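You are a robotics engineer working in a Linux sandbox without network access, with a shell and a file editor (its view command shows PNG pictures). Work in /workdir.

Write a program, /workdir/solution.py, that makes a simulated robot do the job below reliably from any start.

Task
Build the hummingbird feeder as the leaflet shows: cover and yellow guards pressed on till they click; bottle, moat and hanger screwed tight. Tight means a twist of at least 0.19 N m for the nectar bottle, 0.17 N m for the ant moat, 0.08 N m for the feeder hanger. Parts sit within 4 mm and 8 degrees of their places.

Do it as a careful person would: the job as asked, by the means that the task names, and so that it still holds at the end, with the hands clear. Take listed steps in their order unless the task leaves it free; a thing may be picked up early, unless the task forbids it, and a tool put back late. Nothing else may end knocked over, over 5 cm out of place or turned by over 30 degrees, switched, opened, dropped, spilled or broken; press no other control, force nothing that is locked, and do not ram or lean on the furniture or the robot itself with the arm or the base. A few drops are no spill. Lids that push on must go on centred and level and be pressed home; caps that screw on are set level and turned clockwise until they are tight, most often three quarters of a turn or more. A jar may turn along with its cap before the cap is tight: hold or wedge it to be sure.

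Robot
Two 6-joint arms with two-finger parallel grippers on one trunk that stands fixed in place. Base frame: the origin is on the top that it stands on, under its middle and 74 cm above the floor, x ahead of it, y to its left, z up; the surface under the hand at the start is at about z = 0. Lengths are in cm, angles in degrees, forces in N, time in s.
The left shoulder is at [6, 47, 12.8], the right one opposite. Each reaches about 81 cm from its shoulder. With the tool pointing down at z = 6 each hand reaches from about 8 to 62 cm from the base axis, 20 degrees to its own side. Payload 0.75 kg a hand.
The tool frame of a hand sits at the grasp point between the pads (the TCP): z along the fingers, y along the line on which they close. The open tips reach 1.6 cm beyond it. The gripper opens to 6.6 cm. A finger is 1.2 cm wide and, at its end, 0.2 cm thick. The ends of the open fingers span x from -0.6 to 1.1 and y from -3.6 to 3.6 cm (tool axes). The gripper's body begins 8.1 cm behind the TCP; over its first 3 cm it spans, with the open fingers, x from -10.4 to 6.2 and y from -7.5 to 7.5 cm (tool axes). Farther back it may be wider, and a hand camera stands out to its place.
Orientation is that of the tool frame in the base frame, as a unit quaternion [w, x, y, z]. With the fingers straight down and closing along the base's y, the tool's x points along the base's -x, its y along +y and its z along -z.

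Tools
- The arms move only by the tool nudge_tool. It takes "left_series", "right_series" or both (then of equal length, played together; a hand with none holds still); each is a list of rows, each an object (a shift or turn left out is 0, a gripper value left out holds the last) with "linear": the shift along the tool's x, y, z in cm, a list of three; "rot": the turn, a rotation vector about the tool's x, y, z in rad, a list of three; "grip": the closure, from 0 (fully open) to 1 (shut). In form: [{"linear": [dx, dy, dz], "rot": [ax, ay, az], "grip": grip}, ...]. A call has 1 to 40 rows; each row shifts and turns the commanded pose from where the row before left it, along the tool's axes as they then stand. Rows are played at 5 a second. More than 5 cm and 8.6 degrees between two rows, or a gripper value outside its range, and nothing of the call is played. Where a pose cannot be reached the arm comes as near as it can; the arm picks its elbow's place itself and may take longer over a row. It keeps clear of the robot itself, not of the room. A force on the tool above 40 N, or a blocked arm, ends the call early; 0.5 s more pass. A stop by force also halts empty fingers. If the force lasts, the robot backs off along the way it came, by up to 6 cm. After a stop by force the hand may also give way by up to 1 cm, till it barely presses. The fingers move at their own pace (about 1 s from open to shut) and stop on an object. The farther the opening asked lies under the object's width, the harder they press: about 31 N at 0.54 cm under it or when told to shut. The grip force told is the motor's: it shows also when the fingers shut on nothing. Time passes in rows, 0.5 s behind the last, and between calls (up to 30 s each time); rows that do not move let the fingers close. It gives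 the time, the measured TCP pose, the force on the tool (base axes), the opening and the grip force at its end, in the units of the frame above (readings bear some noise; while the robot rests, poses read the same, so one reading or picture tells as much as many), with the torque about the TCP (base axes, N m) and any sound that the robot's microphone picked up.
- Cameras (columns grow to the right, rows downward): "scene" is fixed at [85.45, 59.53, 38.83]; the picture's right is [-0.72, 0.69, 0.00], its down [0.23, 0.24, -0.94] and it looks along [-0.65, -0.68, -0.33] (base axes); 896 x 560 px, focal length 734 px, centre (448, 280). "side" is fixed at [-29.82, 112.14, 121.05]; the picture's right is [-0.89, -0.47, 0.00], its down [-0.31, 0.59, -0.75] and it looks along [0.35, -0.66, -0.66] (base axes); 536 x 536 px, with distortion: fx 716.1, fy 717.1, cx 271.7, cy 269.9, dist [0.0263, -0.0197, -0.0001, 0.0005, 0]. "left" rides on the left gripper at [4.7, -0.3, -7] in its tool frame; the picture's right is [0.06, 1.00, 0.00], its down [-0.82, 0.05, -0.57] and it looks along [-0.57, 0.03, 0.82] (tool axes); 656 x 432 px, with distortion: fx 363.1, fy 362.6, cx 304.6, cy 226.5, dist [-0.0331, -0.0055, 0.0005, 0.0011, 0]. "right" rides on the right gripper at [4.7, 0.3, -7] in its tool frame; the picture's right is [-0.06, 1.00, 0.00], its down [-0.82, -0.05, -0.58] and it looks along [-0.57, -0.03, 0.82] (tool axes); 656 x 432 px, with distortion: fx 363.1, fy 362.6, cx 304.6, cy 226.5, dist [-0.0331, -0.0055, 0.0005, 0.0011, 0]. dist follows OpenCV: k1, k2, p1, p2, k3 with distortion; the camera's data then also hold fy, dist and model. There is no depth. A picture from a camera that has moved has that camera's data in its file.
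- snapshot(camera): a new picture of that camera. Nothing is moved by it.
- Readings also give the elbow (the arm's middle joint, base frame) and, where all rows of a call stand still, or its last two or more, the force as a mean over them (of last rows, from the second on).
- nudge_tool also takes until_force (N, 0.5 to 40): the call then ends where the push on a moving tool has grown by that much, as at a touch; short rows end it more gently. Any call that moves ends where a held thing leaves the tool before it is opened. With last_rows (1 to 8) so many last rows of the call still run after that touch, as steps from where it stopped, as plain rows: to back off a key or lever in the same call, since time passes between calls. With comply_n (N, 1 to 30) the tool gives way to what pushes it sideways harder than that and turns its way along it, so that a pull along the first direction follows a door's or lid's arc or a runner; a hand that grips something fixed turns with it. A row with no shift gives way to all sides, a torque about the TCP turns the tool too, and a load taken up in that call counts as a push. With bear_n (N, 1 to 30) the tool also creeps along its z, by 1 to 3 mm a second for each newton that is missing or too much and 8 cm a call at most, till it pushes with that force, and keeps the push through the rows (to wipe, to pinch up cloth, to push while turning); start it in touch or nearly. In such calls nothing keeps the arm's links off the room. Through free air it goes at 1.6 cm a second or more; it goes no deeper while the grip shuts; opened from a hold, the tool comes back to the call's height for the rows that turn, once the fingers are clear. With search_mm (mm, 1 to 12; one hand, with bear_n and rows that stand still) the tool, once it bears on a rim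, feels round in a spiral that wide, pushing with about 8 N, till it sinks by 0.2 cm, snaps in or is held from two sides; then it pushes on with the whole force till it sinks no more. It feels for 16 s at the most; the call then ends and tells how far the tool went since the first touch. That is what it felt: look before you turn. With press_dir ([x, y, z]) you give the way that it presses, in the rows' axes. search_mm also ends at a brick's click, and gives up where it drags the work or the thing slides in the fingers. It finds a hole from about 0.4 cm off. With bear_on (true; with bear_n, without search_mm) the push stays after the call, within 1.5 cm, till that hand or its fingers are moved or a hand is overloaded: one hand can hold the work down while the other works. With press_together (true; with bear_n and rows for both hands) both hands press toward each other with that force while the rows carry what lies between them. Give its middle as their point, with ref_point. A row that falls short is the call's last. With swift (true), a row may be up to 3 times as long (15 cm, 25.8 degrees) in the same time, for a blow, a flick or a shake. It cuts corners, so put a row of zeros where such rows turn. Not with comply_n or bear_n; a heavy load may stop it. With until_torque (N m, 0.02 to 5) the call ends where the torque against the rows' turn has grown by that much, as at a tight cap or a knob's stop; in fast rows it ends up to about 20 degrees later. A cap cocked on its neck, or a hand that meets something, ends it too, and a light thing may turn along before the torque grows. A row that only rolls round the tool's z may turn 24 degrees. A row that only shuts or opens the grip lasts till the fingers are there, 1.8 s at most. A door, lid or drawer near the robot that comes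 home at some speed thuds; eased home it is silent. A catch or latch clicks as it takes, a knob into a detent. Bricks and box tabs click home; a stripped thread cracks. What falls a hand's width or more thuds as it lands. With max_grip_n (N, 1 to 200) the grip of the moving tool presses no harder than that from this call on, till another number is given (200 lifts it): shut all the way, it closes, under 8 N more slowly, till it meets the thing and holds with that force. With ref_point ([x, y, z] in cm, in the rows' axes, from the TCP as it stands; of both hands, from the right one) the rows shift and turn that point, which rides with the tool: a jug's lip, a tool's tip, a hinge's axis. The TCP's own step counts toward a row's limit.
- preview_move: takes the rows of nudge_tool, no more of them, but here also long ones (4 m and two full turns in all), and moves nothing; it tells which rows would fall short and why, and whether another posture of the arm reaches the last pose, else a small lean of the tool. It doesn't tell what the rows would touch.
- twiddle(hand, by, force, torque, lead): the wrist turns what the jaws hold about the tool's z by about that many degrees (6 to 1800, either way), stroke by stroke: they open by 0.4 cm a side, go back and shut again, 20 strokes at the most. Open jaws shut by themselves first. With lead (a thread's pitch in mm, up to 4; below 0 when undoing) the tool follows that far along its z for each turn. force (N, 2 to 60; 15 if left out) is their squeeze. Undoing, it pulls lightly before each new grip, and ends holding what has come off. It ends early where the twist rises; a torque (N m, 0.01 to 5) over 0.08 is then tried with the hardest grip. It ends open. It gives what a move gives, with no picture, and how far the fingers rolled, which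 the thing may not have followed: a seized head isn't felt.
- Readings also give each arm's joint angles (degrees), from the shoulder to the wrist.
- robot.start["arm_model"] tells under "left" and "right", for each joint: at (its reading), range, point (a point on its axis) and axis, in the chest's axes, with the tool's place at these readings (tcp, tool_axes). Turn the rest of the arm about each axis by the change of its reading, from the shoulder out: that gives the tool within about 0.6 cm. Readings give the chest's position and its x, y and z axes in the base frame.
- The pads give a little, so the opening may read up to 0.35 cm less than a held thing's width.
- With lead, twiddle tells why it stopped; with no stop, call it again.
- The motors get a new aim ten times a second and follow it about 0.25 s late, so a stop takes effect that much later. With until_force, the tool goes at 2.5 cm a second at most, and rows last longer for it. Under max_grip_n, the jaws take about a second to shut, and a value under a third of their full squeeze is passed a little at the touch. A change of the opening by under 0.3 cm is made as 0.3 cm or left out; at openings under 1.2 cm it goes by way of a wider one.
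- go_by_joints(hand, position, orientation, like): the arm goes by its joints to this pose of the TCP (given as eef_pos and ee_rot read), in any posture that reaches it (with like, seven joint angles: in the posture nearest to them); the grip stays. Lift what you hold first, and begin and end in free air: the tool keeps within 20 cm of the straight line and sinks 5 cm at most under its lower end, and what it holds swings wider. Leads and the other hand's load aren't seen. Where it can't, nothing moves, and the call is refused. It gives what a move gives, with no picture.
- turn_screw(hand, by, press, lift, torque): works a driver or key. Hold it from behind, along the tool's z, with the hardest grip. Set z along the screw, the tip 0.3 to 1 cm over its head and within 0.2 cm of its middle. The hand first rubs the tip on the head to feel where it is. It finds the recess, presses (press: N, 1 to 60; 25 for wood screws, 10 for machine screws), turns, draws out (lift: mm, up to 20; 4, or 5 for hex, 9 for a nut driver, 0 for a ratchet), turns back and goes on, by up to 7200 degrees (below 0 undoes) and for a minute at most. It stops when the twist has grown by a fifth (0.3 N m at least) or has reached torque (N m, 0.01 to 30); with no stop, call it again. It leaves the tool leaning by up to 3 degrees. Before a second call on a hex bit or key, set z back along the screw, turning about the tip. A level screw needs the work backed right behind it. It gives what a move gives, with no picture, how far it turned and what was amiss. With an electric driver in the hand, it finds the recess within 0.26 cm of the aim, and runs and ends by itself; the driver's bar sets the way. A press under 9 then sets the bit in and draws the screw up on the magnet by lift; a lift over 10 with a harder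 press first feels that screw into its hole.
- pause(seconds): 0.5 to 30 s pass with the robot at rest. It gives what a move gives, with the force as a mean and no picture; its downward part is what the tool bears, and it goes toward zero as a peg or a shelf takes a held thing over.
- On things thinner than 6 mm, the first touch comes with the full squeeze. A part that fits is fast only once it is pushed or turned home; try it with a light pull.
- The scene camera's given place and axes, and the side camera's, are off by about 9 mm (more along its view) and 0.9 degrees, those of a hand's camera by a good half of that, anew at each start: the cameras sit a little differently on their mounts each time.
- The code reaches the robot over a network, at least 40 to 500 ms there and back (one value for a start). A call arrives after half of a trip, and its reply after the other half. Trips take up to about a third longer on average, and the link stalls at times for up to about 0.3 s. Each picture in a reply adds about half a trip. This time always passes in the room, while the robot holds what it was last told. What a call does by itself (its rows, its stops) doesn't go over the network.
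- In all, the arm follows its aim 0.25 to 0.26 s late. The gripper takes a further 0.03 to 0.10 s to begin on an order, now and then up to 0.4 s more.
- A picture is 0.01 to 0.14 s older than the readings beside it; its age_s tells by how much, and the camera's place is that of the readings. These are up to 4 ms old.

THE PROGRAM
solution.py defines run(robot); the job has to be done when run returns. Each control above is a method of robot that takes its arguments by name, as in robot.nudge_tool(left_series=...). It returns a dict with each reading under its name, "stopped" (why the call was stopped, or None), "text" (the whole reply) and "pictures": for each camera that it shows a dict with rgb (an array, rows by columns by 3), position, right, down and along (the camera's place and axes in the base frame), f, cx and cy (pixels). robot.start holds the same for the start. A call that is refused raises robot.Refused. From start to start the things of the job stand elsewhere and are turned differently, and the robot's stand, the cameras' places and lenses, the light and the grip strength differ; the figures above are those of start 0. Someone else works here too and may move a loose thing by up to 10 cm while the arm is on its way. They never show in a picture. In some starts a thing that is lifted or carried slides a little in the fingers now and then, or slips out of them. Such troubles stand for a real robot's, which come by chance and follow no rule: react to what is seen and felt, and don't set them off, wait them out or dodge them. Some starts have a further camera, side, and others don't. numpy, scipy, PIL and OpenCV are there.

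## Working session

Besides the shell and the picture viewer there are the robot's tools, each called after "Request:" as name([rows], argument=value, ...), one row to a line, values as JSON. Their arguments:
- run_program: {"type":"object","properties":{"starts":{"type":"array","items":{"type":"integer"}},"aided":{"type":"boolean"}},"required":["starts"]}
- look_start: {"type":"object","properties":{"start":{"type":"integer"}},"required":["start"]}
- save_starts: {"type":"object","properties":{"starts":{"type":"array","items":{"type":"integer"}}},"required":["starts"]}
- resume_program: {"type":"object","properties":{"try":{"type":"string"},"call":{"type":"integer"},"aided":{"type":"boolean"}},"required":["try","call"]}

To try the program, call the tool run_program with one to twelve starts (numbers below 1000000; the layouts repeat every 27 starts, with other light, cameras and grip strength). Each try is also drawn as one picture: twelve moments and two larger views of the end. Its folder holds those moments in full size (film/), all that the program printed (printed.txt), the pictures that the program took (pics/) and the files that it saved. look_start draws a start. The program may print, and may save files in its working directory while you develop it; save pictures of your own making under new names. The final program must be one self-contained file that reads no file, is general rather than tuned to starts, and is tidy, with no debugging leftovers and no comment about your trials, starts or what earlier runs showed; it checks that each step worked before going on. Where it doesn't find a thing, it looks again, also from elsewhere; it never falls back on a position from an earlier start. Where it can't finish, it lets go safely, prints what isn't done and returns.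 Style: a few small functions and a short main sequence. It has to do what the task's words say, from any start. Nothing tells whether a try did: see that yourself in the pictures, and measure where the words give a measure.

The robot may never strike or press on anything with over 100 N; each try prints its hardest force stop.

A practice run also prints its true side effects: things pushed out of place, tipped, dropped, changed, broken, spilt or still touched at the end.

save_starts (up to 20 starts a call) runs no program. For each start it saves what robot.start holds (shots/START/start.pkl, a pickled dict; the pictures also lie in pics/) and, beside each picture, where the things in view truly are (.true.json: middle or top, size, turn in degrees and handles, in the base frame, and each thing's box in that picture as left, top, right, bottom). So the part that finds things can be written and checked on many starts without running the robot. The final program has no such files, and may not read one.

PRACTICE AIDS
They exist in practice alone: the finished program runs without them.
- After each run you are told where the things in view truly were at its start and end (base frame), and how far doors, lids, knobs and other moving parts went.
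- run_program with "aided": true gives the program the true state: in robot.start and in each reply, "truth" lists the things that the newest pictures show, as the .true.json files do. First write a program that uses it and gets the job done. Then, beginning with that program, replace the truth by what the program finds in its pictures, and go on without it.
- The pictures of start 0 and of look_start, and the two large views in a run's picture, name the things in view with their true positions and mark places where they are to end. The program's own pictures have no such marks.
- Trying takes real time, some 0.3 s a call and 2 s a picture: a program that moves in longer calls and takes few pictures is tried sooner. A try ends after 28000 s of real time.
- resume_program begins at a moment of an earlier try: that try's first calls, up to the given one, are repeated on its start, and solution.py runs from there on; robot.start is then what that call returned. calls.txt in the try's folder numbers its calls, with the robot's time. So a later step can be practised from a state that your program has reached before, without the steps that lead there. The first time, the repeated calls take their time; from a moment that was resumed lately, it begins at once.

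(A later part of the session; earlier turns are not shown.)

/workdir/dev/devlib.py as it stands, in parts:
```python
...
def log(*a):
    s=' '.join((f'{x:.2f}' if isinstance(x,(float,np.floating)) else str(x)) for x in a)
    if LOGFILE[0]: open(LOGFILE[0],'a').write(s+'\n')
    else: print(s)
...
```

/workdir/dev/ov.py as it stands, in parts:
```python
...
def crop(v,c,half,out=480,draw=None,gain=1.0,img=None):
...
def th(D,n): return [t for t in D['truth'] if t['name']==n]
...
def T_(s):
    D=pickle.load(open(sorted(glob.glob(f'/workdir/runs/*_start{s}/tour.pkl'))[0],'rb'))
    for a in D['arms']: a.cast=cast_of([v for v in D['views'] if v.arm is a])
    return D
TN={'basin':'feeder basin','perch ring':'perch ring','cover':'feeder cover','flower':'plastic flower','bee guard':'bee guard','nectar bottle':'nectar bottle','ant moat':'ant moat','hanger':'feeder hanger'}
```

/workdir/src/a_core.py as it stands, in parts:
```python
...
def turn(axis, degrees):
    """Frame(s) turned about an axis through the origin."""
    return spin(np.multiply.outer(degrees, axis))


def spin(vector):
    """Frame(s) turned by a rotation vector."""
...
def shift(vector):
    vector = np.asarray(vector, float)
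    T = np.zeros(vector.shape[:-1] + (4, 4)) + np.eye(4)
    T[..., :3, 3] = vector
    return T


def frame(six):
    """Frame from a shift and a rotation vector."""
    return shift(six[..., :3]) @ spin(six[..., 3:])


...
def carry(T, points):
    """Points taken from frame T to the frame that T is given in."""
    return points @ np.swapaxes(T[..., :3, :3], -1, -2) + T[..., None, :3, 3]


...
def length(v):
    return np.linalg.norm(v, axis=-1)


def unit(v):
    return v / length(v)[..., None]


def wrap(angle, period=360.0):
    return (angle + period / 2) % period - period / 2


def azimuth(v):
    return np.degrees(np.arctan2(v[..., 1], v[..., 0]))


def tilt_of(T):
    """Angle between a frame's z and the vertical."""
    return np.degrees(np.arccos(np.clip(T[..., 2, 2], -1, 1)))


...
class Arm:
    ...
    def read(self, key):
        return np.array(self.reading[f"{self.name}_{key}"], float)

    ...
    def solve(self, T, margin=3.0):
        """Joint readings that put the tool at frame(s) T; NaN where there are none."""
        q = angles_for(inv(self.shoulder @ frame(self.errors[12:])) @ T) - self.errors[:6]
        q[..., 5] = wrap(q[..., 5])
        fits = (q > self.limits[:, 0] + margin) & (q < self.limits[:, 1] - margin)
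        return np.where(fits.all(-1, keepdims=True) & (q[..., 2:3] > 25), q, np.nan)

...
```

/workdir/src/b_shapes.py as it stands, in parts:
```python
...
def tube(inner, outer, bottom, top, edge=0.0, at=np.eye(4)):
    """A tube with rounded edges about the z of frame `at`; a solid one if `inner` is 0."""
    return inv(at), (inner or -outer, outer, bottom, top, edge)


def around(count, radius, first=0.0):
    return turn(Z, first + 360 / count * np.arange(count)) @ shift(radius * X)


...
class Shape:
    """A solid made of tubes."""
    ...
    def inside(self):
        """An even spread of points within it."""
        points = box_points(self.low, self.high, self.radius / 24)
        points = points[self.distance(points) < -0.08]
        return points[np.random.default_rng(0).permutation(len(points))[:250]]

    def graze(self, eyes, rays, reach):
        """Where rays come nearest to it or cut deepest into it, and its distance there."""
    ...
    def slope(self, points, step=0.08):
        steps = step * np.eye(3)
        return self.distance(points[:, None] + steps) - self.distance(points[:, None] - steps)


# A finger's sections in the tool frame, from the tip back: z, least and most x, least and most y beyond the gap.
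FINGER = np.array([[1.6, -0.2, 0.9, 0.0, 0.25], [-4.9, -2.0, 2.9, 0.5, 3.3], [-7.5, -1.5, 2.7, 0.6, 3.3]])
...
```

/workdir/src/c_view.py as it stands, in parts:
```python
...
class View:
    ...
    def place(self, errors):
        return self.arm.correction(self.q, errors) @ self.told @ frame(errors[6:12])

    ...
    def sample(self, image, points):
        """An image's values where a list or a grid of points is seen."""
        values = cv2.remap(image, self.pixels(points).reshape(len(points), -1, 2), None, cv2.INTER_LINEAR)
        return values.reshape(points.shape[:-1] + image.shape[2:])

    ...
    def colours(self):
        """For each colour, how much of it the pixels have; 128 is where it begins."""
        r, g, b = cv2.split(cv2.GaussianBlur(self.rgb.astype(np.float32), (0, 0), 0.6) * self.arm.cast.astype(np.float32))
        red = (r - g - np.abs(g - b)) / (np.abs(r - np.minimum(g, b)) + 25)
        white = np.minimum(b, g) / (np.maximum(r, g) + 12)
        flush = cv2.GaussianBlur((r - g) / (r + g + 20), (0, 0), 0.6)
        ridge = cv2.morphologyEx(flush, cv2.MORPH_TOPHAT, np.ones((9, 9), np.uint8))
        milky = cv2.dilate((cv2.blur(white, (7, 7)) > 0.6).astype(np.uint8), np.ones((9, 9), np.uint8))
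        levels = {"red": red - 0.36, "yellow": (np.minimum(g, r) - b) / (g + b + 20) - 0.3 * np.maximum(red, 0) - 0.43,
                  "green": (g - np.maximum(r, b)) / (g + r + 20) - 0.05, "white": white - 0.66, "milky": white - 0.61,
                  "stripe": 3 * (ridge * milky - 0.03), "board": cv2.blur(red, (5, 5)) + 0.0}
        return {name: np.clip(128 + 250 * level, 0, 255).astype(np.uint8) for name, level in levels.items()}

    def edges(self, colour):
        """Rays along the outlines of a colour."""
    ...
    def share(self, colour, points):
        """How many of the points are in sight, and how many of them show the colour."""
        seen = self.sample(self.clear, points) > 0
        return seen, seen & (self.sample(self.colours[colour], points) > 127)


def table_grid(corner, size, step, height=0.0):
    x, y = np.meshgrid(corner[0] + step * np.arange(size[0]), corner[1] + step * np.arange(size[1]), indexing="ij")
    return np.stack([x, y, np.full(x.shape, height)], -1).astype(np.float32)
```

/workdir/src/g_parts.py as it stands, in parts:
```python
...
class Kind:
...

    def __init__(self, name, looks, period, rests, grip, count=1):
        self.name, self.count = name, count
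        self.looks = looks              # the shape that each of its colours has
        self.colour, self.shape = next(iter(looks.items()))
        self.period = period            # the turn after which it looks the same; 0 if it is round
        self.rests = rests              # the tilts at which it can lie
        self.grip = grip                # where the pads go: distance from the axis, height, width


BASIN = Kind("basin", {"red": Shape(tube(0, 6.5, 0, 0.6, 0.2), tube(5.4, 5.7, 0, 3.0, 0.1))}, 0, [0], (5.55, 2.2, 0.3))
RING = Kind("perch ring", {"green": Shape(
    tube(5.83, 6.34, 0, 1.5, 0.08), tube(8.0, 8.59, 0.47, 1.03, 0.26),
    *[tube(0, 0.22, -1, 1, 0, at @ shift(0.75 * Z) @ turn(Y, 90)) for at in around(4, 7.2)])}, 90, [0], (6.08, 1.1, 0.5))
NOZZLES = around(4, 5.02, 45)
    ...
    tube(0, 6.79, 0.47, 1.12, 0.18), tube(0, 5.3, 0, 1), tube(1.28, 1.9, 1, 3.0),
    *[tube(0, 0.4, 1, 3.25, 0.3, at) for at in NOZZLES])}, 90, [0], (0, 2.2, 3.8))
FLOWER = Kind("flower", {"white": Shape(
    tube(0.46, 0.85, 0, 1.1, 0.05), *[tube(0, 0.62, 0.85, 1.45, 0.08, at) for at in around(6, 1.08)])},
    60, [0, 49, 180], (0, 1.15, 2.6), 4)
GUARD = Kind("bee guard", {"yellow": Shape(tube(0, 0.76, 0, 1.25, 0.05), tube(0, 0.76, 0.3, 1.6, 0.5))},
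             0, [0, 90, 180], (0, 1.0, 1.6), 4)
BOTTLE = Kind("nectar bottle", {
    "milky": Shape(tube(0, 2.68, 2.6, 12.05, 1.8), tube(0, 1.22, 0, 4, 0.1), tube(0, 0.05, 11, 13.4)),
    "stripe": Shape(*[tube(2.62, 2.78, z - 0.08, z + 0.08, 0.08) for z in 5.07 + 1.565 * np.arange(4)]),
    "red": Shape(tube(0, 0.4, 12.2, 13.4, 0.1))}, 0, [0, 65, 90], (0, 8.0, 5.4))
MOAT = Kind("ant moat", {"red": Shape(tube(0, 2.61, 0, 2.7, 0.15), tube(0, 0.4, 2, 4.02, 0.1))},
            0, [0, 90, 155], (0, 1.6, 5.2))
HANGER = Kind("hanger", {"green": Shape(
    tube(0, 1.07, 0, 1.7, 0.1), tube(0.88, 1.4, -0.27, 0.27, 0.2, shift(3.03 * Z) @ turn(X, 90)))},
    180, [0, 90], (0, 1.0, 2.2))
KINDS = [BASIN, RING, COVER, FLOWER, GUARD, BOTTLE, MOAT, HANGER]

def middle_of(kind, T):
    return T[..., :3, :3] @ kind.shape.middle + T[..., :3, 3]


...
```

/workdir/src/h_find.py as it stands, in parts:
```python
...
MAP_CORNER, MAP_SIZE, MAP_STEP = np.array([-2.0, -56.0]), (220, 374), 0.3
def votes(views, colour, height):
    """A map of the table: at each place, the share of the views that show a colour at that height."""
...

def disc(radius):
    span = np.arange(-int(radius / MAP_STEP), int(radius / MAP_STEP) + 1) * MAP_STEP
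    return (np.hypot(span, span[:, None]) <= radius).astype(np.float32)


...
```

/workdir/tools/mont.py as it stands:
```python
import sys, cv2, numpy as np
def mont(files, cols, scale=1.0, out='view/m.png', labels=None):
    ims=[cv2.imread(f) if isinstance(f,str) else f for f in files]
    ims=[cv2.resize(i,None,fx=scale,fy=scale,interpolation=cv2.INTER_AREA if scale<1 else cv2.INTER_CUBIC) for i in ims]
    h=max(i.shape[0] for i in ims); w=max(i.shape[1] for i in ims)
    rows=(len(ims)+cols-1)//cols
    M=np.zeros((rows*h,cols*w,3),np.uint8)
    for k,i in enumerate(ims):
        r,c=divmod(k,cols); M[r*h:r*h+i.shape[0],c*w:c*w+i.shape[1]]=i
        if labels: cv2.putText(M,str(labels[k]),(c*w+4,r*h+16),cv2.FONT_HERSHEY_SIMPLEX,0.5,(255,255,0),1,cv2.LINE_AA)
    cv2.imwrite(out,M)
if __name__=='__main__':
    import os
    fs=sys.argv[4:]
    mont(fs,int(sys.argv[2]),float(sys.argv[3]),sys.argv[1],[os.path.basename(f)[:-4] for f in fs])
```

```bash
cd /workdir; cat > src/f_fit.py <<'E'
# ---------------------------------------------------------------- fitting shapes to pictures

def trust(view, place):
    return 1 / (1 + (length(place - view.eye) / 20) ** 2)


def rays_near(views, colour, middle, radius, most):
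    """Eyes and rays of a colour's outlines that pass through a ball, each weighted by its length of outline."""
    found = [np.zeros((0, 7))]
    for view in views:
        rays, way = view.edges(colour), middle - view.eye
        rays = rays[(length(np.cross(rays, way)) < radius) & (rays @ way > 0)]
        stride = len(rays) // most + 1
        rays, weight = rays[::stride], stride * trust(view, middle) * length(way) / view.K[0, 0] / 1.3
        found.append(np.c_[np.tile(view.eye, (len(rays), 1)), rays, np.full(len(rays), weight)])
    return np.split(np.vstack(found), [3, 6], axis=1)


def fit(kind, views, guess, spread, reach=0.6, pivot=None, most=200):
    """The pose near `guess` at which a part fits the outlines of its colours, and how well it does (0 to about 1).

    `spread` is how far the guess may be off, as a shift and a turn of the frame `pivot`.
    """
    middle = middle_of(kind, guess)
    pivot = shift(middle) if pivot is None else pivot
    bundles = [(shape, *rays_near(views, colour, middle, kind.shape.radius + reach, most))
               for colour, shape in kind.looks.items()]
    x, stiffness = np.zeros(6), np.diag(1.0 / np.square(spread))
    for width in np.geomspace(reach, 0.16, int(5 + 4 * reach)).tolist() + [0.16] * 2:
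        moved = pivot @ frame(x)
        T = moved @ inv(pivot) @ guess
        H, pull, outline = stiffness.copy(), -stiffness @ x, 0.0
        for shape, eyes, rays, weights in bundles:
            own_rays = rays @ T[:3, :3]
            points, off = shape.graze(carry(inv(T), eyes), own_rays, width)
            normal = shape.slope(points)
            normal = unit(normal - own_rays * (normal * own_rays).sum(1, keepdims=True) + 1e-9) @ T[:3, :3].T
            lever = np.radians(np.cross(carry(T, points) - moved[:3, 3], normal))
            J = np.c_[normal @ pivot[:3, :3], lever @ pivot[:3, :3]]
            w = weights[:, 0] * np.maximum(1 - (off / width) ** 2, 0) ** 2
            H, pull, outline = H + 400 * (J.T * w) @ J, pull + 400 * J.T @ (w * off), outline + w.sum()
        x = x + np.linalg.solve(H, pull)
    T = pivot @ frame(x) @ inv(pivot) @ guess
    seen, shown = showing(kind, views, T)
    return T, shown / (seen + 0.01) * outline / (kind.outline * (seen + 0.02))


def showing(kind, views, T):
    """How much of a part at T is in sight, and how much shows its colour, summed over the views."""
    points = carry(T, kind.shape.inside)
    return sum((trust(view, T[:3, 3]) * np.mean(view.share(kind.colour, points), axis=1) for view in views), np.zeros(2))
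E
python3 - <<'E'
s=open('src/g_parts.py').read()
s=s.replace('''    def __init__(self, name, looks, period, rests, grip, count=1):
        self.name, self.count = name, count
''','''    def __init__(self, name, looks, outline, period, rests, grip, count=1):
        self.name, self.count = name, count
''').replace('''        self.period = period ''','''        self.outline = outline          # about how long its outlines are
        self.period = period ''')
for a,b in (('0.1))}, 0, [0], (5.55','0.1))}, 38, 0, [0], (5.55'),('])}, 90, [0], (6.08','])}, 140, 90, [0], (6.08'),('])}, 90, [0], (0, 2.2','])}, 38, 90, [0], (0, 2.2'),('    60, [0, 49','    11, 60, [0, 49'),('             0, [0, 90, 180]','             5.5, 0, [0, 90, 180]'),('))}, 0, [0, 65','))}, 70, 0, [0, 65'),('            0, [0, 90, 155]','            17, 0, [0, 90, 155]'),('    180, [0, 90]','    17, 180, [0, 90]')):
    assert a in s,a; s=s.replace(a,b)
open('src/g_parts.py','w').write(s)
s=open('src/b_shapes.py').read()
s=s.replace('''# A finger's sections''','''class Box:
    def __init__(self, low, high):
        self.middle, self.half = np.add(high, low) / 2, np.subtract(high, low) / 2
        self.radius = length(self.half)

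    def distance(self, points):
        out = np.abs(points - self.middle) - self.half
        return length(np.maximum(out, 0)) + np.minimum(out.max(-1), 0)


# A finger's sections''')
open('src/b_shapes.py','w').write(s)
s=open('src/h_find.py').read()
s=s[:s.index('def disc(')]+'''def rectangle_in(share, size):
    """The frame of the rectangle that stands out best in a map."""
    span = MAP_STEP * np.arange(-int(max(size) / MAP_STEP / 2) - 8, int(max(size) / MAP_STEP / 2) + 9)
    grid, found = np.stack(np.meshgrid(span, span, indexing="ij"), -1), []
    for angle in range(-20, 21):
        out = (np.abs(grid @ turn(Z, angle)[:2, :2]) - np.divide(size, 2)).max(-1)
        score = cv2.filter2D(share, -1, contrast(out < 0, (out > 0) & (out < 1.0)), borderType=cv2.BORDER_CONSTANT)
        found.append((score.max(), angle, *np.unravel_index(score.argmax(), score.shape)))
    _, angle, *cell = max(found)
    return shift([*(MAP_CORNER + MAP_STEP * np.array(cell)), 0]) @ turn(Z, angle)


def contrast(inside, outside, weight=1.0):
    return (inside / inside.sum() - weight * outside / outside.sum()).astype(np.float32)


def find_fixtures(views):
    """What stands on the table besides the parts, as (shape, frame)."""
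    leaflet = rectangle_in(votes(views, "white", 0.6), (4, 42)) @ shift(-2.5 * X)
    fixtures = [(Box((0, -21.3, -25), (16, 21.3, 31)), leaflet @ turn(Y, 30)), (POST, np.eye(4))]
    fixtures += [(PLINTH, view.arm.shoulder @ shift(-view.arm.shoulder[2, 3] * Z)) for view in (views[0], views[-1])]
    grid = table_grid(MAP_CORNER, MAP_SIZE, MAP_STEP)
    brown = votes(views, "board", 0.7) * (1 - votes(views, "red", 1.0)) * (grid[..., 0] < leaflet[0, 3])
    for (depth, width), studs in BOARDS:
        board, T = Box((-depth / 2, -width / 2, -1), (depth / 2, width / 2, 0.7)), rectangle_in(brown, (depth, width))
        brown = brown * (board.distance(carry(inv(T), grid)) > 0.3)
        fixtures += [(board, T), (studs, T)]
    return fixtures


def likely_places(kind, views, heights):
    """Places, best first, where a blot of the part's colour and size stands out."""
    radius = 6.4 if kind is RING else kind.shape.high[0] * (1.3 if kind is HANGER else 1)
    span = MAP_STEP * np.arange(-int(radius / MAP_STEP) - 5, int(radius / MAP_STEP) + 6)
    out = np.hypot(span, span[:, None]) - radius
    pattern = contrast((out < 0) & (out > (-0.7 if kind is RING else -9)), (out > 0.3) & (out < 1.2), 0.4 if kind is BOTTLE else 1)
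    found = []
    for height in heights:
        score = cv2.filter2D(votes(views, kind.colour, height), -1, pattern)
        peaks = np.argwhere((score > 0.25) & (score == cv2.dilate(score, np.ones((7, 7)))))
        found += [(score[i, j], *(MAP_CORNER + MAP_STEP * np.array([i, j])), height) for i, j in peaks]
    places = []
    for _, *place in sorted(found, reverse=True):
        if all(length(np.subtract(place, other)) > radius + 1 for other in places):
            places.append(np.array(place))
    return places


def resting_poses(kind, place):
    """Ways in which a part may lie with its middle at a place."""
    for tilt in kind.rests:
        upright = tilt % 180 == 0
        rolls = np.arange(0, kind.period or 1, min(kind.period / 3, 45) or 1)
        for heading in [0] if upright else range(0, 360, 30 if kind is BOTTLE else 60):
            for roll in rolls if upright else rolls[::2]:
                yield shift(place) @ turn(Z, heading) @ turn(Y, tilt) @ turn(Z, roll) @ shift(-kind.shape.middle)


def resting_fit(kind, views, guess, reach=0.6, most=200):
    """Fits a part that lies still; one that stands upright is taken to stay so."""
    tilt = 0.001 if abs(guess[2, 2]) > 0.9999 else 15
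    return fit(kind, views, guess, (2, 2, 1, tilt, tilt, 30), reach, most=most)


def bore_seen(views, T):
    """How much darker a guard's lower end looks in its middle than its upper end; below 0 if it is the other way up."""
    total = 0.0
    for view in views:
        facing = unit(view.eye - middle_of(GUARD, T)) @ T[:3, 2]
        rings = [carry(T, around(12, r)[:, :3, 3] + (1.6 if facing > 0 else 0) * Z) for r in (0.17, 0.3, 0.66)]
        if view.sample(view.clear, rings[2]).all():
            inner, middle, rim = [view.sample(view.rgb[..., 1], ring).mean() + 5 for ring in rings]
            total += trust(view, T[:3, 3]) * facing ** 3 * np.log((inner + middle) / 2 / rim / 0.75)
    return total


def pose_at(kind, views, place):
    """The way in which a part lies near a place, and how well that fits."""
    views = sorted((v for v in views if v.share(kind.colour, place[None])[0][0]), key=lambda v: length(v.eye - place))[:6]
    reach = 1.5 if kind.shape.radius > 3 else 0.8
    tried = [resting_fit(kind, views, guess, reach, most=25) for guess in resting_poses(kind, place)]
    tried = [resting_fit(kind, views, T, 0.4) for T, _ in sorted(tried, key=lambda pair: -pair[1])[:4]]
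    T, quality = max(tried, key=lambda pair: pair[1] * (1.1 if abs(pair[0][2, 2]) > 0.9999 else 1))
    if kind is GUARD and bore_seen(views, T) < 0:
        return resting_fit(kind, views, T @ shift(1.6 * Z) @ turn(X, 180), 0.4)
    return T, quality
'''
open('src/h_find.py','w').write(s)
s=open('src/g_parts.py').read()
s=s.replace('''

def middle_of''','''
POST = Shape(tube(0, 4.5, 0, 3.8), tube(0, 3.6, 0, 11.5), tube(0, 2.0, 0, 70, 0, shift(11 * Z) @ turn(Y, -9)))
PLINTH = Shape(tube(0, 10.6, -1, 1.2), tube(0, 7.0, 0, 19))
BOARDS = [((13, 25), Shape(*[tube(0, 0.45, 0, 1.5, 0, shift((3.5, y, 0))) for y in (-9.9, -3.3, 3.3, 9.9)])),
          ((8, 23), Shape(tube(0, 2.1, 0, 2.3, 0, shift(-7.5 * Y))))]


def middle_of''')
open('src/g_parts.py','w').write(s)
E
cd dev; cat > findtest.py <<'E'
from ov import *
def gauge(D,res):
    d=[c-t for c,t in res if length(c-t)<1.5]; return np.median(d,0)
for s in map(int,sys.argv[1:]):
    D=T_(s); vs=D['views']; t=time.time(); fx=find_fixtures(vs)
    print('==',s,'leaflet',fx[0][1][:2,3],'boards',fx[4][1][:2,3],fx[6][1][:2,3],[t['centre'][:2] for t in D['truth'] if 'board' in t['name']],'%.1f'%(time.time()-t))
    for k in KINDS:
        t=time.time(); tr=th(D,TN[k.name]); out=[]
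        pl=[p for p in likely_places(k,vs,(2.9,5,8) if k is BOTTLE else (k.shape.middle[2]+.3 if k is not HANGER else 1.3,)) if min(sh.distance(carry(inv(T),p[None]))[0] for sh,T in fx[:4])>0.5]
        for p in pl[:k.count+2]:
            T,q=pose_at(k,vs,p); c=middle_of(k,T); n=min(tr,key=lambda t:length(c-t['centre'])); e=length(c-n['centre'])
            out.append('%.2f'%q+('(x)' if e>1.3 else '' if abs(tilt_of(T)-n['tilt'])<6 else '[TILT %.0f/%.0f]'%(tilt_of(T),n['tilt']))+('[z%.1f]'%(c[2]-n['centre'][2]) if e<1.3 and abs(c[2]-n['centre'][2])>.22 else ''))
        print('  ',k.name,len(pl),*out,'%.1fs'%(time.time()-t),end=' |')
    print(flush=True)
E
export OMP_NUM_THREADS=1 OPENBLAS_NUM_THREADS=1; python3 findtest.py 27 28 29 30 31 32 >/tmp/o1 2>&1 & python3 findtest.py 33 34 35 36 37 38 >/tmp/o2 2>&1; wait; cat /tmp/o1 /tmp/o2
```

```text
== 27 leaflet [56.1   3.01] boards [26.5 20.5] [39.1 19.9] [[39.5, 20.0], [26.7, 20.6]] 1.2
   basin 2 0.45(x) 0.78 0.2s |   perch ring 1 0.77 0.4s |   cover 2 0.97 0.25(x) 0.4s |   flower 7 0.67 0.65 0.95 0.79 0.24(x) 0.41(x) 2.2s |   bee guard 4 0.87 0.77 0.59 0.75 1.0s |   nectar bottle 47 0.34(x) 0.11(x) 0.16(x) 3.2s |   ant moat 10 1.11 0.14(x) 0.23(x) 1.1s |   hanger 1 0.64 0.3s |
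== 28 leaflet [55.21 -5.56] boards [27.4 11.2] [41.8 10.6] [[27.0, 11.0], [41.5, 10.5]] 1.7
   basin 2 0.35(x) 0.83 0.3s |   perch ring 1 0.97 0.4s |   cover 2 0.85 0.27(x) 0.4s |   flower 8 0.91 0.96[TILT 18/0][z0.4] 0.96 0.81 0.31(x) 0.28(x) 2.2s |   bee guard 4 1.06 0.97 0.91 0.79 0.8s |   nectar bottle 60 0.32(x) 0.40(x) 0.17(x) 3.1s |   ant moat 10 0.94 0.23(x) 0.18(x) 0.7s |   hanger 5 0.45 0.23(x) 0.14(x) 1.3s |
== 29 leaflet [55.8   2.07] boards [27.4 21.1] [40.  18.1] [[39.9, 17.9], [27.0, 21.0]] 1.6
   basin 2 0.47(x) 0.87 0.2s |   perch ring 1 0.91 0.4s |   cover 2 0.94 0.34(x) 0.4s |   flower 7 0.66 0.84[TILT 7/0] 0.75[z0.2] 0.83 0.40(x) 0.26(x) 1.8s |   bee guard 4 0.95 0.68 0.78 0.79 0.6s |   nectar bottle 54 0.40(x) 0.29(x) 0.19(x) 3.1s |   ant moat 9 1.02 0.23(x) 0.26(x) 0.6s |   hanger 3 0.65 0.21(x) 0.14(x) 0.7s |
== 30 leaflet [48.6   0.87] boards [22.3 20.2] [36.7 20.5] [[36.8, 20.7]] 1.2
   basin 2 0.41(x) 0.83 0.2s |   perch ring 1 0.87 0.4s |   cover 2 1.01 0.36(x) 0.5s |   flower 8 0.95[TILT 11/0][z0.2] 0.96 0.77 0.87 0.26(x) 0.35(x) 2.1s |   bee guard 4 0.93 1.08 1.21 0.71 0.7s |   nectar bottle 36 0.44(x) 0.36(x) 0.12(x) 3.3s |   ant moat 8 1.11 0.21(x) 0.12(x) 0.8s |   hanger 2 1.01 0.20(x) 0.8s |
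== 31 leaflet [53.7   4.09] boards [27.1 21.7] [40.6 19. ] [[41.0, 19.0], [27.3, 21.6]] 2.1
   basin 2 0.50(x) 0.83 0.2s |   perch ring 1 0.79 0.3s |   cover 2 1.05 0.26(x) 0.4s |   flower 5 0.67 0.83 0.69 0.93 0.37(x) 1.8s |   bee guard 4 0.91 0.91 0.88 0.74 0.6s |   nectar bottle 56 0.39(x) 0.22(x) 0.22(x) 2.3s |   ant moat 8 1.05 0.23(x) 0.21(x) 0.6s |   hanger 2 0.27[TILT 84/90][z0.3] 0.16(x) 0.5s |
== 32 leaflet [59.4 -8.3] boards [27.1 11.2] [41.2  8.5] [[41.3, 8.2], [27.0, 11.0]] 1.2
   basin 2 0.46(x) 0.82 0.2s |   perch ring 1 0.98 0.3s |   cover 2 0.92 0.31(x) 0.3s |   flower 14 0.88[TILT 8/0] 0.72 0.62 0.87 0.25(x) 0.30(x) 1.5s |   bee guard 4 1.12 0.92 0.86 0.81 0.6s |   nectar bottle 73 0.35(x) 0.09(x) 0.09(x) 2.1s |   ant moat 11 0.94 0.35(x) 0.06(x) 0.5s |   hanger 5 0.88 0.15(x) 0.20(x) 0.7s |
== 33 leaflet [53.4   4.17] boards [26.5 21.1] [41.5 18.4] [[42.2, 18.5], [27.0, 21.0]] 1.9
   basin 2 0.48(x) 0.94 0.2s |   perch ring 1 0.78 0.3s |   cover 2 0.93 0.36(x) 0.4s |   flower 4 0.65[z0.2] 0.80 0.94[z0.3] 0.90[z0.3] 1.2s |   bee guard 4 0.72 0.76 0.77 0.78 0.6s |   nectar bottle 49 0.19(x) 0.13(x) 0.35(x) 3.4s |   ant moat 8 0.95 0.16(x) 0.20(x) 0.5s |   hanger 1 0.80 0.3s |
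== 34 leaflet [55.8   2.11] boards [26.2 22.9] [40.3 18.7] [[26.7, 22.5], [41.0, 18.5]] 2.0
   basin 2 0.52(x) 0.81 0.4s |   perch ring 1 0.72 0.4s |   cover 2 0.87 0.25(x) 0.4s |   flower 6 0.77 0.91 0.77 0.95 0.29(x) 0.33(x) 1.9s |   bee guard 4 0.91 0.95 1.05 0.44 0.5s |   nectar bottle 46 0.44(x) 0.39(x) 0.30(x) 3.1s |   ant moat 10 1.04 0.24(x) 0.30(x) 0.9s |   hanger 2 1.02 0.18(x) 1.0s |
== 35 leaflet [54.61  0.36] boards [27.1 15.4] [40.9 13.3] [[27.0, 16.0], [41.0, 14.0]] 1.5
   basin 2 0.50(x) 0.88 0.2s |   perch ring 1 1.00 0.3s |   cover 2 1.07 0.28(x) 0.4s |   flower 6 0.75 0.75 0.81 0.83 0.32(x) 0.24(x) 2.0s |   bee guard 4 0.92 0.95 0.82 0.70 0.6s |   nectar bottle 57 0.43(x) 0.66(x) 0.12(x) 3.1s |   ant moat 10 0.99 0.23(x) 0.17(x) 0.7s |   hanger 5 0.99 0.17(x) 0.13(x) 0.7s |
== 36 leaflet [54.31  5.42] boards [25.6 22. ] [41.5 16.9] [[25.8, 21.8], [41.7, 16.8]] 1.4
   basin 2 0.46(x) 0.95 0.2s |   perch ring 1 0.91 0.3s |   cover 2 0.95 0.43(x) 0.4s |   flower 7 0.73[TILT 13/0] 0.78 0.93 0.82[TILT 7/0] 0.35(x) 0.43(x) 1.9s |   bee guard 4 1.06 0.66 0.93 0.86 0.8s |   nectar bottle 60 0.52(x) 0.49(x) 0.20(x) 4.2s |   ant moat 9 1.00 0.23(x) 0.25(x) 0.7s |   hanger 4 0.89 0.19(x) 0.14(x) 0.9s |
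== 37 leaflet [52.8   2.11] boards [26.8 20.2] [40.3 19.3] [[27.2, 20.1], [41.0, 19.0]] 2.2
   basin 2 0.49(x) 0.89 0.3s |   perch ring 1 0.84 0.3s |   cover 2 0.88 0.42(x) 0.4s |   flower 9 0.75[z0.2] 0.89 0.86 0.84[z0.2] 0.42(x) 0.28(x) 1.7s |   bee guard 4 1.12 0.84 0.86 0.80 0.6s |   nectar bottle 65 0.42(x) 0.47(x) 0.11(x) 2.8s |   ant moat 10 1.02 0.25(x) 0.23(x) 0.6s |   hanger 3 0.65[TILT 84/90] 0.13(x) 0.14(x) 0.7s |
== 38 leaflet [52.2  -1.19] boards [26.5 16. ] [40.3 13.9] [[27.0, 16.0], [41.0, 14.0]] 1.2
   basin 2 0.40(x) 0.80 0.2s |   perch ring 1 0.95 0.3s |   cover 2 0.98 0.36(x) 0.3s |   flower 6 0.70[z0.2] 0.74[z0.2] 0.83[z0.2] 0.77[z0.2] 0.33(x) 0.09(x) 1.4s |   bee guard 4 0.78[z-0.5] 0.76 0.68 0.61 0.6s |   nectar bottle 50 0.35(x) 0.14(x) 0.14(x) 2.5s |   ant moat 10 0.83 0.17(x) 0.33(x) 0.6s |   hanger 3 0.85 0.19(x) 0.13(x) 0.7s |
```

```bash
cd /workdir/dev; cat > a.py <<'E'
from ov import *
ims=[]
for s in (27,31,33,38,32):
    D=T_(s); vs=D['views']; c=np.array(th(D,'nectar bottle')[0]['centre']); fx=find_fixtures(vs)
    pl=[p for p in likely_places(BOTTLE,vs,(2.9,5,8)) if min(sh.distance(carry(inv(T),p[None]))[0] for sh,T in fx[:4])>0.5]
    print(s,c,np.array(pl[:5]).round(1).tolist())
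    near=sorted((v for v in vs if v.share('milky',c[None])[0][0]),key=lambda v:length(v.eye-c))[:4]
    for v in near:
        ims.append(crop(v,c,8,230)); b=np.ascontiguousarray(v.rgb[...,::-1])//2
        for n,col in (('milky',(255,255,255)),('stripe',(255,0,255)),('red',(0,0,255))): b[(v.colours[n]>127)&(v.clear>0)]=col
        ims.append(crop(v,c,8,230,img=b))
    while len(ims)%8: ims.append(np.zeros((230,230,3),np.uint8))
mont(ims,8,1,'/workdir/view/m.png')
E
rm -f ../view/m.png; python3 a.py
```

```text
27 [50.5 16.3  2.7] [[49.9, 13.0, 2.9], [56.8, 8.5, 2.9], [56.8, -2.9, 2.9], [46.6, 15.4, 8.0], [57.4, -11.3, 2.9]]
31 [41.  11.5  7.4] [[40.9, 11.5, 5.0], [13.6, -50.9, 2.9], [54.4, -2.0, 2.9], [51.4, 21.7, 8.0], [53.8, 19.3, 5.0]]
33 [45.   9.   7.4] [[54.7, -2.0, 2.9], [55.0, -10.1, 2.9], [44.2, 8.8, 5.0], [54.4, 2.8, 2.9], [51.7, 6.4, 5.0]]
38 [50.5  6.2  4.6] [[48.4, 6.1, 2.9], [53.5, -7.4, 2.9], [50.2, -19.7, 8.0], [46.6, 6.7, 8.0], [52.9, -0.8, 2.9]]
32 [50.6  2.9  2.7] [[49.9, 6.1, 2.9], [51.7, -29.3, 8.0], [55.3, -27.5, 2.9], [60.4, -29.3, 8.0], [19.3, 55.6, 8.0]]
```

View /workdir/view/m.png

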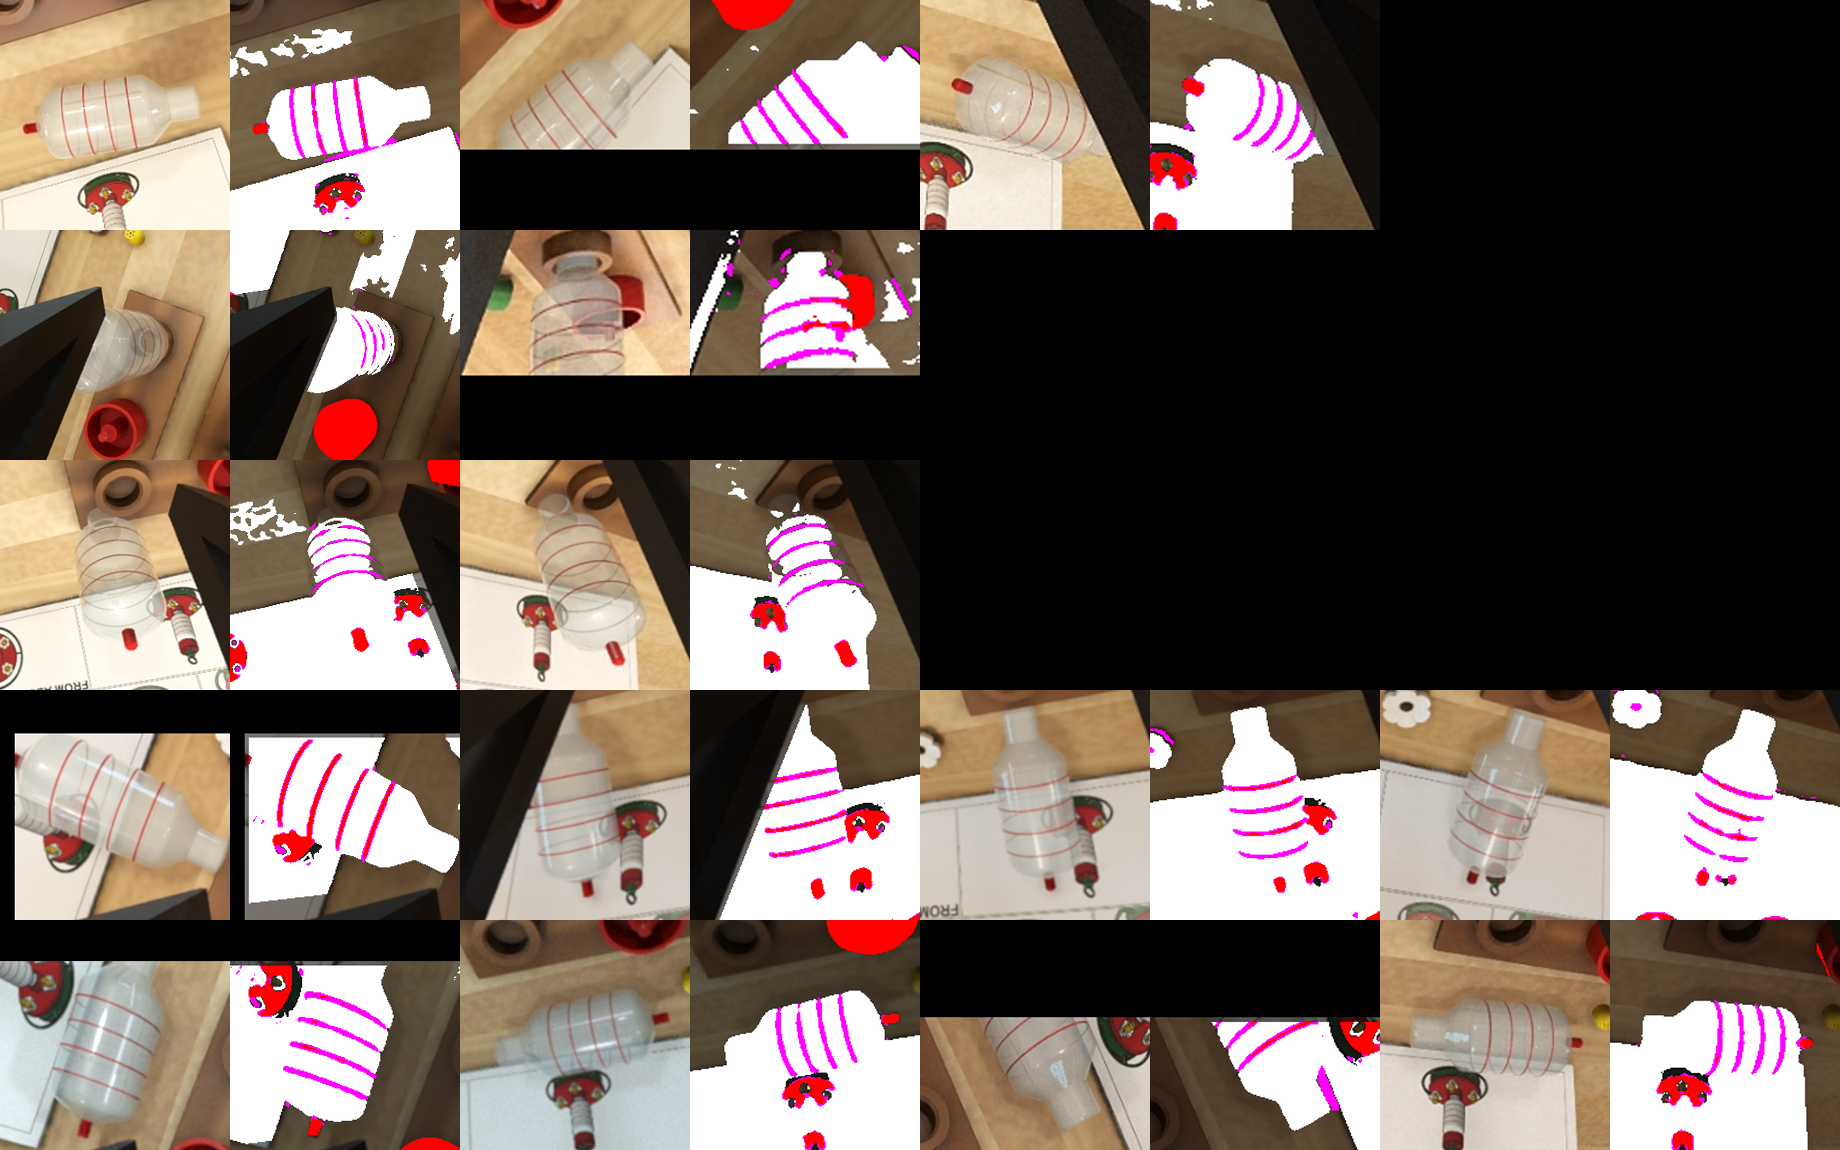

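```bash
cd /workdir; python3 - <<'E'
s=open('src/c_view.py').read()
i=s.index('        flush = '); j=s.index('        return {name: np.clip')
s=s[:i]+'''        milky = cv2.morphologyEx(white, cv2.MORPH_CLOSE, np.ones((7, 7), np.uint8))
        flush = cv2.GaussianBlur((r - g) / (r + g + 20), (0, 0), 0.6)
        stripe = cv2.morphologyEx(flush, cv2.MORPH_TOPHAT, np.ones((9, 9), np.uint8)) * (milky > 0.58) - 0.03
        levels = {"red": red - 0.36, "yellow": (np.minimum(g, r) - b) / (g + b + 20) - 0.3 * np.maximum(red, 0) - 0.43,
                  "green": (g - np.maximum(r, b)) / (g + r + 20) - 0.05, "white": white - 0.66, "milky": milky - 0.63,
                  "stripe": 3 * stripe, "striped": cv2.blur(np.float32(stripe > 0), (25, 25)) - 0.08,
                  "board": cv2.blur(red, (5, 5))}
'''+s[j:]
open('src/c_view.py','w').write(s)
s=open('src/h_find.py').read()
s=s.replace('votes(views, kind.colour, height), -1, pattern','votes(views, "striped" if kind is BOTTLE else kind.colour, height), -1, pattern')
s=s[:s.index('def resting_fit(')]+'''def resting_fit(kind, views, guess, reach=0.6, most=200):
    """Fits a part that lies still; one that stands upright is taken to stay so."""
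    tilt = 0.001 if abs(guess[2, 2]) > 0.9999 else 15
    return fit(kind, views, guess, (2, 2, 1, tilt, tilt, 30), reach, most=most)


def levelled(kind, T):
    """The pose turned about the part's middle till it stands exactly upright, or upside down."""
    axis, pivot = np.cross(T[:3, 2], np.sign(T[2, 2]) * Z), shift(middle_of(kind, T))
    return pivot @ spin(np.degrees(np.arcsin(length(axis))) * unit(axis + 1e-12)) @ inv(pivot) @ T


def bore_seen(views, T):
    """Above 0 if a guard at T has its dark bore at the lower end, below 0 if it is the other way up."""
    total = 0.0
    for view in views:
        facing = unit(view.eye - middle_of(GUARD, T)) @ T[:3, 2]
        rings = [carry(T, around(12, r)[:, :3, 3] + (1.6 if facing > 0 else 0) * Z) for r in (0.17, 0.3, 0.66)]
        if view.sample(view.clear, rings[2]).all():
            inner, middle, rim = [view.sample(view.rgb[..., 1], ring).mean() + 5 for ring in rings]
            total += trust(view, T[:3, 3]) * facing ** 3 * np.log((inner + middle) / 2 / rim / 0.75)
    return total


def nozzles_lined_up(views, T, span=45.0):
    """The cover's pose, turned about its axis to where the pictures show the nozzles' outlines."""
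    poses = T @ turn(Z, np.arange(-span, span, 0.25))
    score = np.zeros(len(poses))
    angles = np.radians(np.r_[np.linspace(0, 180, 9), [180] * 5, np.linspace(180, 360, 5), [0] * 5])[:, None]
    heights = np.r_[[2.85] * 9, np.linspace(2.6, 1.4, 5), [1.2] * 5, np.linspace(1.4, 2.6, 5)][:, None]
    feet = (poses[:, None] @ NOZZLES)[:, :, None, :3, 3]
    for view in views:
        way = unit(feet + 2 * T[:3, 2] - view.eye)
        across = unit(np.cross(way, T[:3, 2]))
        out = np.cos(angles) * across + np.sin(angles) * np.cross(across, way)
        tone = np.log(cv2.GaussianBlur(view.rgb, (0, 0), 0.6).astype(np.float32) + 15)
        inner, outer = [(feet + heights * T[:3, 2] + r * out).reshape(len(poses), -1, 3) for r in (0.33, 0.47)]
        step = np.minimum(length(view.sample(tone, inner) - view.sample(tone, outer)), 0.4)
        seen = view.sample(view.clear, outer)
        score += trust(view, T[:3, 3]) * (seen * (step - np.median(step[seen > 0]) if seen.any() else 0)).mean(1)
    return poses[np.convolve(score, np.hanning(9), "same").argmax()]


def pose_at(kind, views, place):
    """The way in which a part lies near a place, and how well that fits."""
    views = sorted((v for v in views if v.share(kind.colour, place[None])[0][0]), key=lambda v: length(v.eye - place))[:6]

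    def best(guesses, count, reach, most):
        fits = [resting_fit(kind, views, guess, reach, most) for guess in guesses]
        return sorted(fits, key=lambda pair: -pair[1] * (1.1 if abs(pair[0][2, 2]) > 0.9999 else 1))[:count]

    guesses = [T for T, _ in best(resting_poses(kind, place), 3, 1.2 if kind.shape.radius > 3 else 0.8, 25)]
    if kind is BOTTLE:
        flips = (np.eye(4), shift(14.83 * Z) @ turn(X, 180))
        slid = [T @ shift(1.565 * k * Z) @ flip for T in guesses[:2] for k in range(-2, 3) for flip in flips]
        guesses = [T for T, _ in best([T for T in slid if T[2, 2] > -0.3], 2, 0.5, 50)]
    T, quality = best([levelled(kind, T) if abs(T[2, 2]) > 0.92 else T for T in guesses], 1, 0.4, 200)[0]
    if kind is GUARD and bore_seen(views, T) < 0:
        T, quality = resting_fit(kind, views, T @ shift(1.6 * Z) @ turn(X, 180), 0.4)
    return (nozzles_lined_up(views, T) if kind is COVER else T), quality
'''
open('src/h_find.py','w').write(s)
s=open('dev/findtest.py').read()
s=s.replace("            out.append(","            if k is COVER and e<1.3: out.append('yaw%.1f'%wrap(azimuth(T[:3,0])-n['yaw'],90))\n            if k is RING and e<1.3: out.append('yaw%.1f'%wrap(azimuth(T[:3,0])-n['yaw'],90))\n            out.append(").replace("k.count+2]","k.count+1]").replace(",'%.1fs'%(time.time()-t),end",",end")
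s=s.replace("print('==',s,'leaflet',fx[0][1][:2,3],'boards',fx[4][1][:2,3],fx[6][1][:2,3],[t['centre'][:2] for t in D['truth'] if 'board' in t['name']],'%.1f'%(time.time()-t))","print(s,end='')").replace("print('  ',k.name,","print('',k.name[-5:],")
open('dev/findtest.py','w').write(s)
E
cd dev; export OMP_NUM_THREADS=1 OPENBLAS_NUM_THREADS=1; python3 findtest.py 27 28 29 30 31 32 >/tmp/o1 2>&1 & python3 findtest.py 33 34 35 36 37 38 >/tmp/o2 2>&1; wait; cat /tmp/o1 /tmp/o2
```

```text
27 basin 2 0.45(x) 0.78 |  ring 1 yaw-3.3 0.77 | cover 2 yaw-0.2 0.97 0.39(x) | lower 7 0.67 0.65 0.95 0.79 0.24(x) | guard 4 0.87 0.77 0.59 0.75 | ottle 4 0.68 0.36(x) |  moat 10 1.11 0.12(x) | anger 1 0.64 |
28 basin 2 0.35(x) 0.83 |  ring 1 yaw0.4 0.97 | cover 2 yaw0.2 0.85 0.27(x) | lower 8 0.88 0.90[z0.2] 0.95 0.81 0.31(x) | guard 4 1.06 0.97 0.91 0.79 | ottle 6 0.64 0.26(x) |  moat 10 0.93 0.22(x) | anger 5 0.45 0.23(x) |
29 basin 2 0.46(x) 0.87 |  ring 1 yaw-20.0 0.91 | cover 2 yaw-0.1 0.93 0.29(x) | lower 7 0.66 0.80[z0.2] 0.76[z0.2] 0.83 0.40(x) | guard 4 0.95 0.68 0.78 0.79 | ottle 6 0.39(x) 0.74 |  moat 9 1.02 0.23(x) | anger 3 0.65 0.21(x) |
30 basin 2 0.41(x) 0.84 |  ring 1 yaw-22.0 0.87 | cover 2 yaw0.1 1.01 0.35(x) | lower 8 0.93 0.96 0.77 0.87 0.26(x) | guard 4 0.93 1.08 1.21 0.71 | ottle 5 0.41(x) 0.21(x) |  moat 8 1.11 0.21(x) | anger 2 1.01 0.20(x) |
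31 basin 2 0.50(x) 0.83 |  ring 1 yaw11.2 0.79 | cover 2 yaw-0.6 1.05 0.26(x) | lower 5 0.67 0.83 0.69 0.93 0.37(x) | guard 4 0.91 0.91 0.88 0.74 | ottle 12 0.47(x) 0.14(x) |  moat 8 1.05 0.19(x) | anger 2 0.27[TILT 84/90][z0.3] 0.16(x) |
32 basin 2 0.46(x) 0.82 |  ring 1 yaw27.6 0.98 | cover 2 yaw0.5 0.92 0.32(x) | lower 14 0.85 0.73 0.62 0.87 0.24(x) | guard 4 1.12 0.92 0.86 0.81 | ottle 12 0.36(x) 0.40(x) |  moat 11 0.94 0.34(x) | anger 5 0.88 0.15(x) |
33 basin 2 0.48(x) 0.94 |  ring 1 yaw-3.6 0.78 | cover 2 yaw-0.0 0.93 0.36(x) | lower 4 0.65 0.80 0.94[z0.3] 0.90[z0.3] | guard 4 0.72 0.76 0.77 0.78 | ottle 4 0.62 0.04(x) |  moat 8 0.95 0.19(x) | anger 1 0.80 |
34 basin 2 0.52(x) 0.81 |  ring 1 yaw4.0 0.72 | cover 2 yaw0.7 0.89 0.29(x) | lower 6 0.77 0.89 0.77 0.95 0.29(x) | guard 4 0.91 0.95 1.05 0.44 | ottle 5 0.64 0.22(x) |  moat 10 1.04 0.23(x) | anger 2 1.02 0.18(x) |
35 basin 2 0.51(x) 0.88 |  ring 1 yaw-17.4 1.00 | cover 2 yaw-0.7 1.07 0.29(x) | lower 6 0.75 0.75 0.81 0.83 0.28(x) | guard 4 0.92 0.95 0.82 0.70 | ottle 6 0.92 0.34(x) |  moat 10 0.99 0.23(x) | anger 5 0.99 0.17(x) |
36 basin 2 0.46(x) 0.96 |  ring 1 yaw40.9 0.91 | cover 2 yaw0.4 0.96 0.43(x) | lower 7 0.60[TILT 180/0][z1.1] 0.78 0.91 0.80 0.35(x) | guard 4 1.06 0.66 0.93 0.86 | ottle 5 0.35[TILT 0/90][z-0.5] 0.16(x) |  moat 9 1.00 0.27(x) | anger 4 0.89 0.19(x) |
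37 basin 2 0.49(x) 0.89 |  ring 1 yaw0.2 0.84 | cover 2 yaw0.5 0.88 0.42(x) | lower 9 0.75[z0.2] 0.89 0.86 0.84[z0.2] 0.42(x) | guard 4 1.12 0.84 0.86 0.80 | ottle 7 0.60(x) 0.38(x) |  moat 10 1.02 0.21(x) | anger 3 0.65[TILT 84/90] 0.13(x) |
38 basin 2 0.40(x) 0.80 |  ring 1 yaw-19.4 0.95 | cover 2 yaw0.7 0.98 0.37(x) | lower 6 0.70[z0.2] 0.74[z0.2] 0.82[z0.2] 0.77[z0.2] 0.33(x) | guard 4 0.78[z-0.5] 0.76 0.68 0.61 | ottle 2 0.70 0.13(x) |  moat 10 0.84 0.17(x) | anger 3 0.85 0.19(x) |
```

```bash
cd /workdir/dev; cat > a.py <<'E'
from ov import *
ims=[]
for s in (30,31,32,36,37):
    D=T_(s); vs=D['views']; c=np.array(th(D,'nectar bottle')[0]['centre']); fx=find_fixtures(vs)
    pl=[p for p in likely_places(BOTTLE,vs,(2.9,5,8)) if min(sh.distance(carry(inv(T),p[None]))[0] for sh,T in fx[:4])>0.5]
    print(s,c,np.array(pl[:5]).round(1).tolist())
    T,q=pose_at(BOTTLE,vs,min(pl,key=lambda p:length(p-c))); print('   ',middle_of(BOTTLE,T),tilt_of(T),q)
    near=sorted((v for v in vs if v.share('milky',c[None])[0][0]),key=lambda v:length(v.eye-c))[:4]
    for v in near:
        ims.append(outline(crop(v,c,8,200),v,c,8,BOTTLE.shape,T)); b=np.ascontiguousarray(v.rgb[...,::-1])//2
        for n,col in (('milky',(255,255,255)),('stripe',(255,0,255)),('red',(0,0,255))): b[(v.colours[n]>127)&(v.clear>0)]=col
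        ims.append(crop(v,c,8,200,img=b))
    while len(ims)%8: ims.append(np.zeros((200,200,3),np.uint8))
mont(ims,8,1,'/workdir/view/m.png')
E
rm -f ../view/m.png; python3 a.py
```

```text
30 [38.2  2.2  2.7] [[37.9, 3.4, 5.0], [63.7, 25.3, 8.0], [49.3, 11.2, 5.0], [48.4, 13.3, 8.0], [49.9, -8.9, 8.0]]
    [37.62  2.88  4.54] 81.32286587646712 0.40566416320426363
31 [41.  11.5  7.4] [[40.6, 11.5, 5.0], [17.8, 49.6, 8.0], [2.5, 34.9, 8.0], [52.6, 16.0, 8.0], [-2.0, 36.4, 8.0]]
    [42.78 12.91  4.62] 60.98039045548074 0.4727075780614854
32 [50.6  2.9  2.7] [[49.9, 4.6, 5.0], [46.9, 4.3, 8.0], [58.3, 1.3, 2.9], [56.5, -18.8, 2.9], [53.5, -19.1, 8.0]]
    [49.79  4.21  4.82] 1.9090959104164224e-06 0.35620565808837096
36 [40.9 38.9  2.7] [[40.9, 38.2, 5.0], [1.0, 37.3, 8.0], [53.8, -5.6, 8.0], [53.8, 16.9, 8.0], [-1.4, 50.8, 5.0]]
    [41.01 38.1   2.18] 8.537736462515939e-07 0.34934797743108975
37 [48.5  9.9  2.7] [[43.6, 9.7, 8.0], [45.7, 9.1, 5.0], [49.6, 8.8, 2.9], [49.6, 13.3, 8.0], [0.7, 55.9, 2.9]]
    [46.77 10.46  4.95] 59.19907855751233 0.3297500264875934
```

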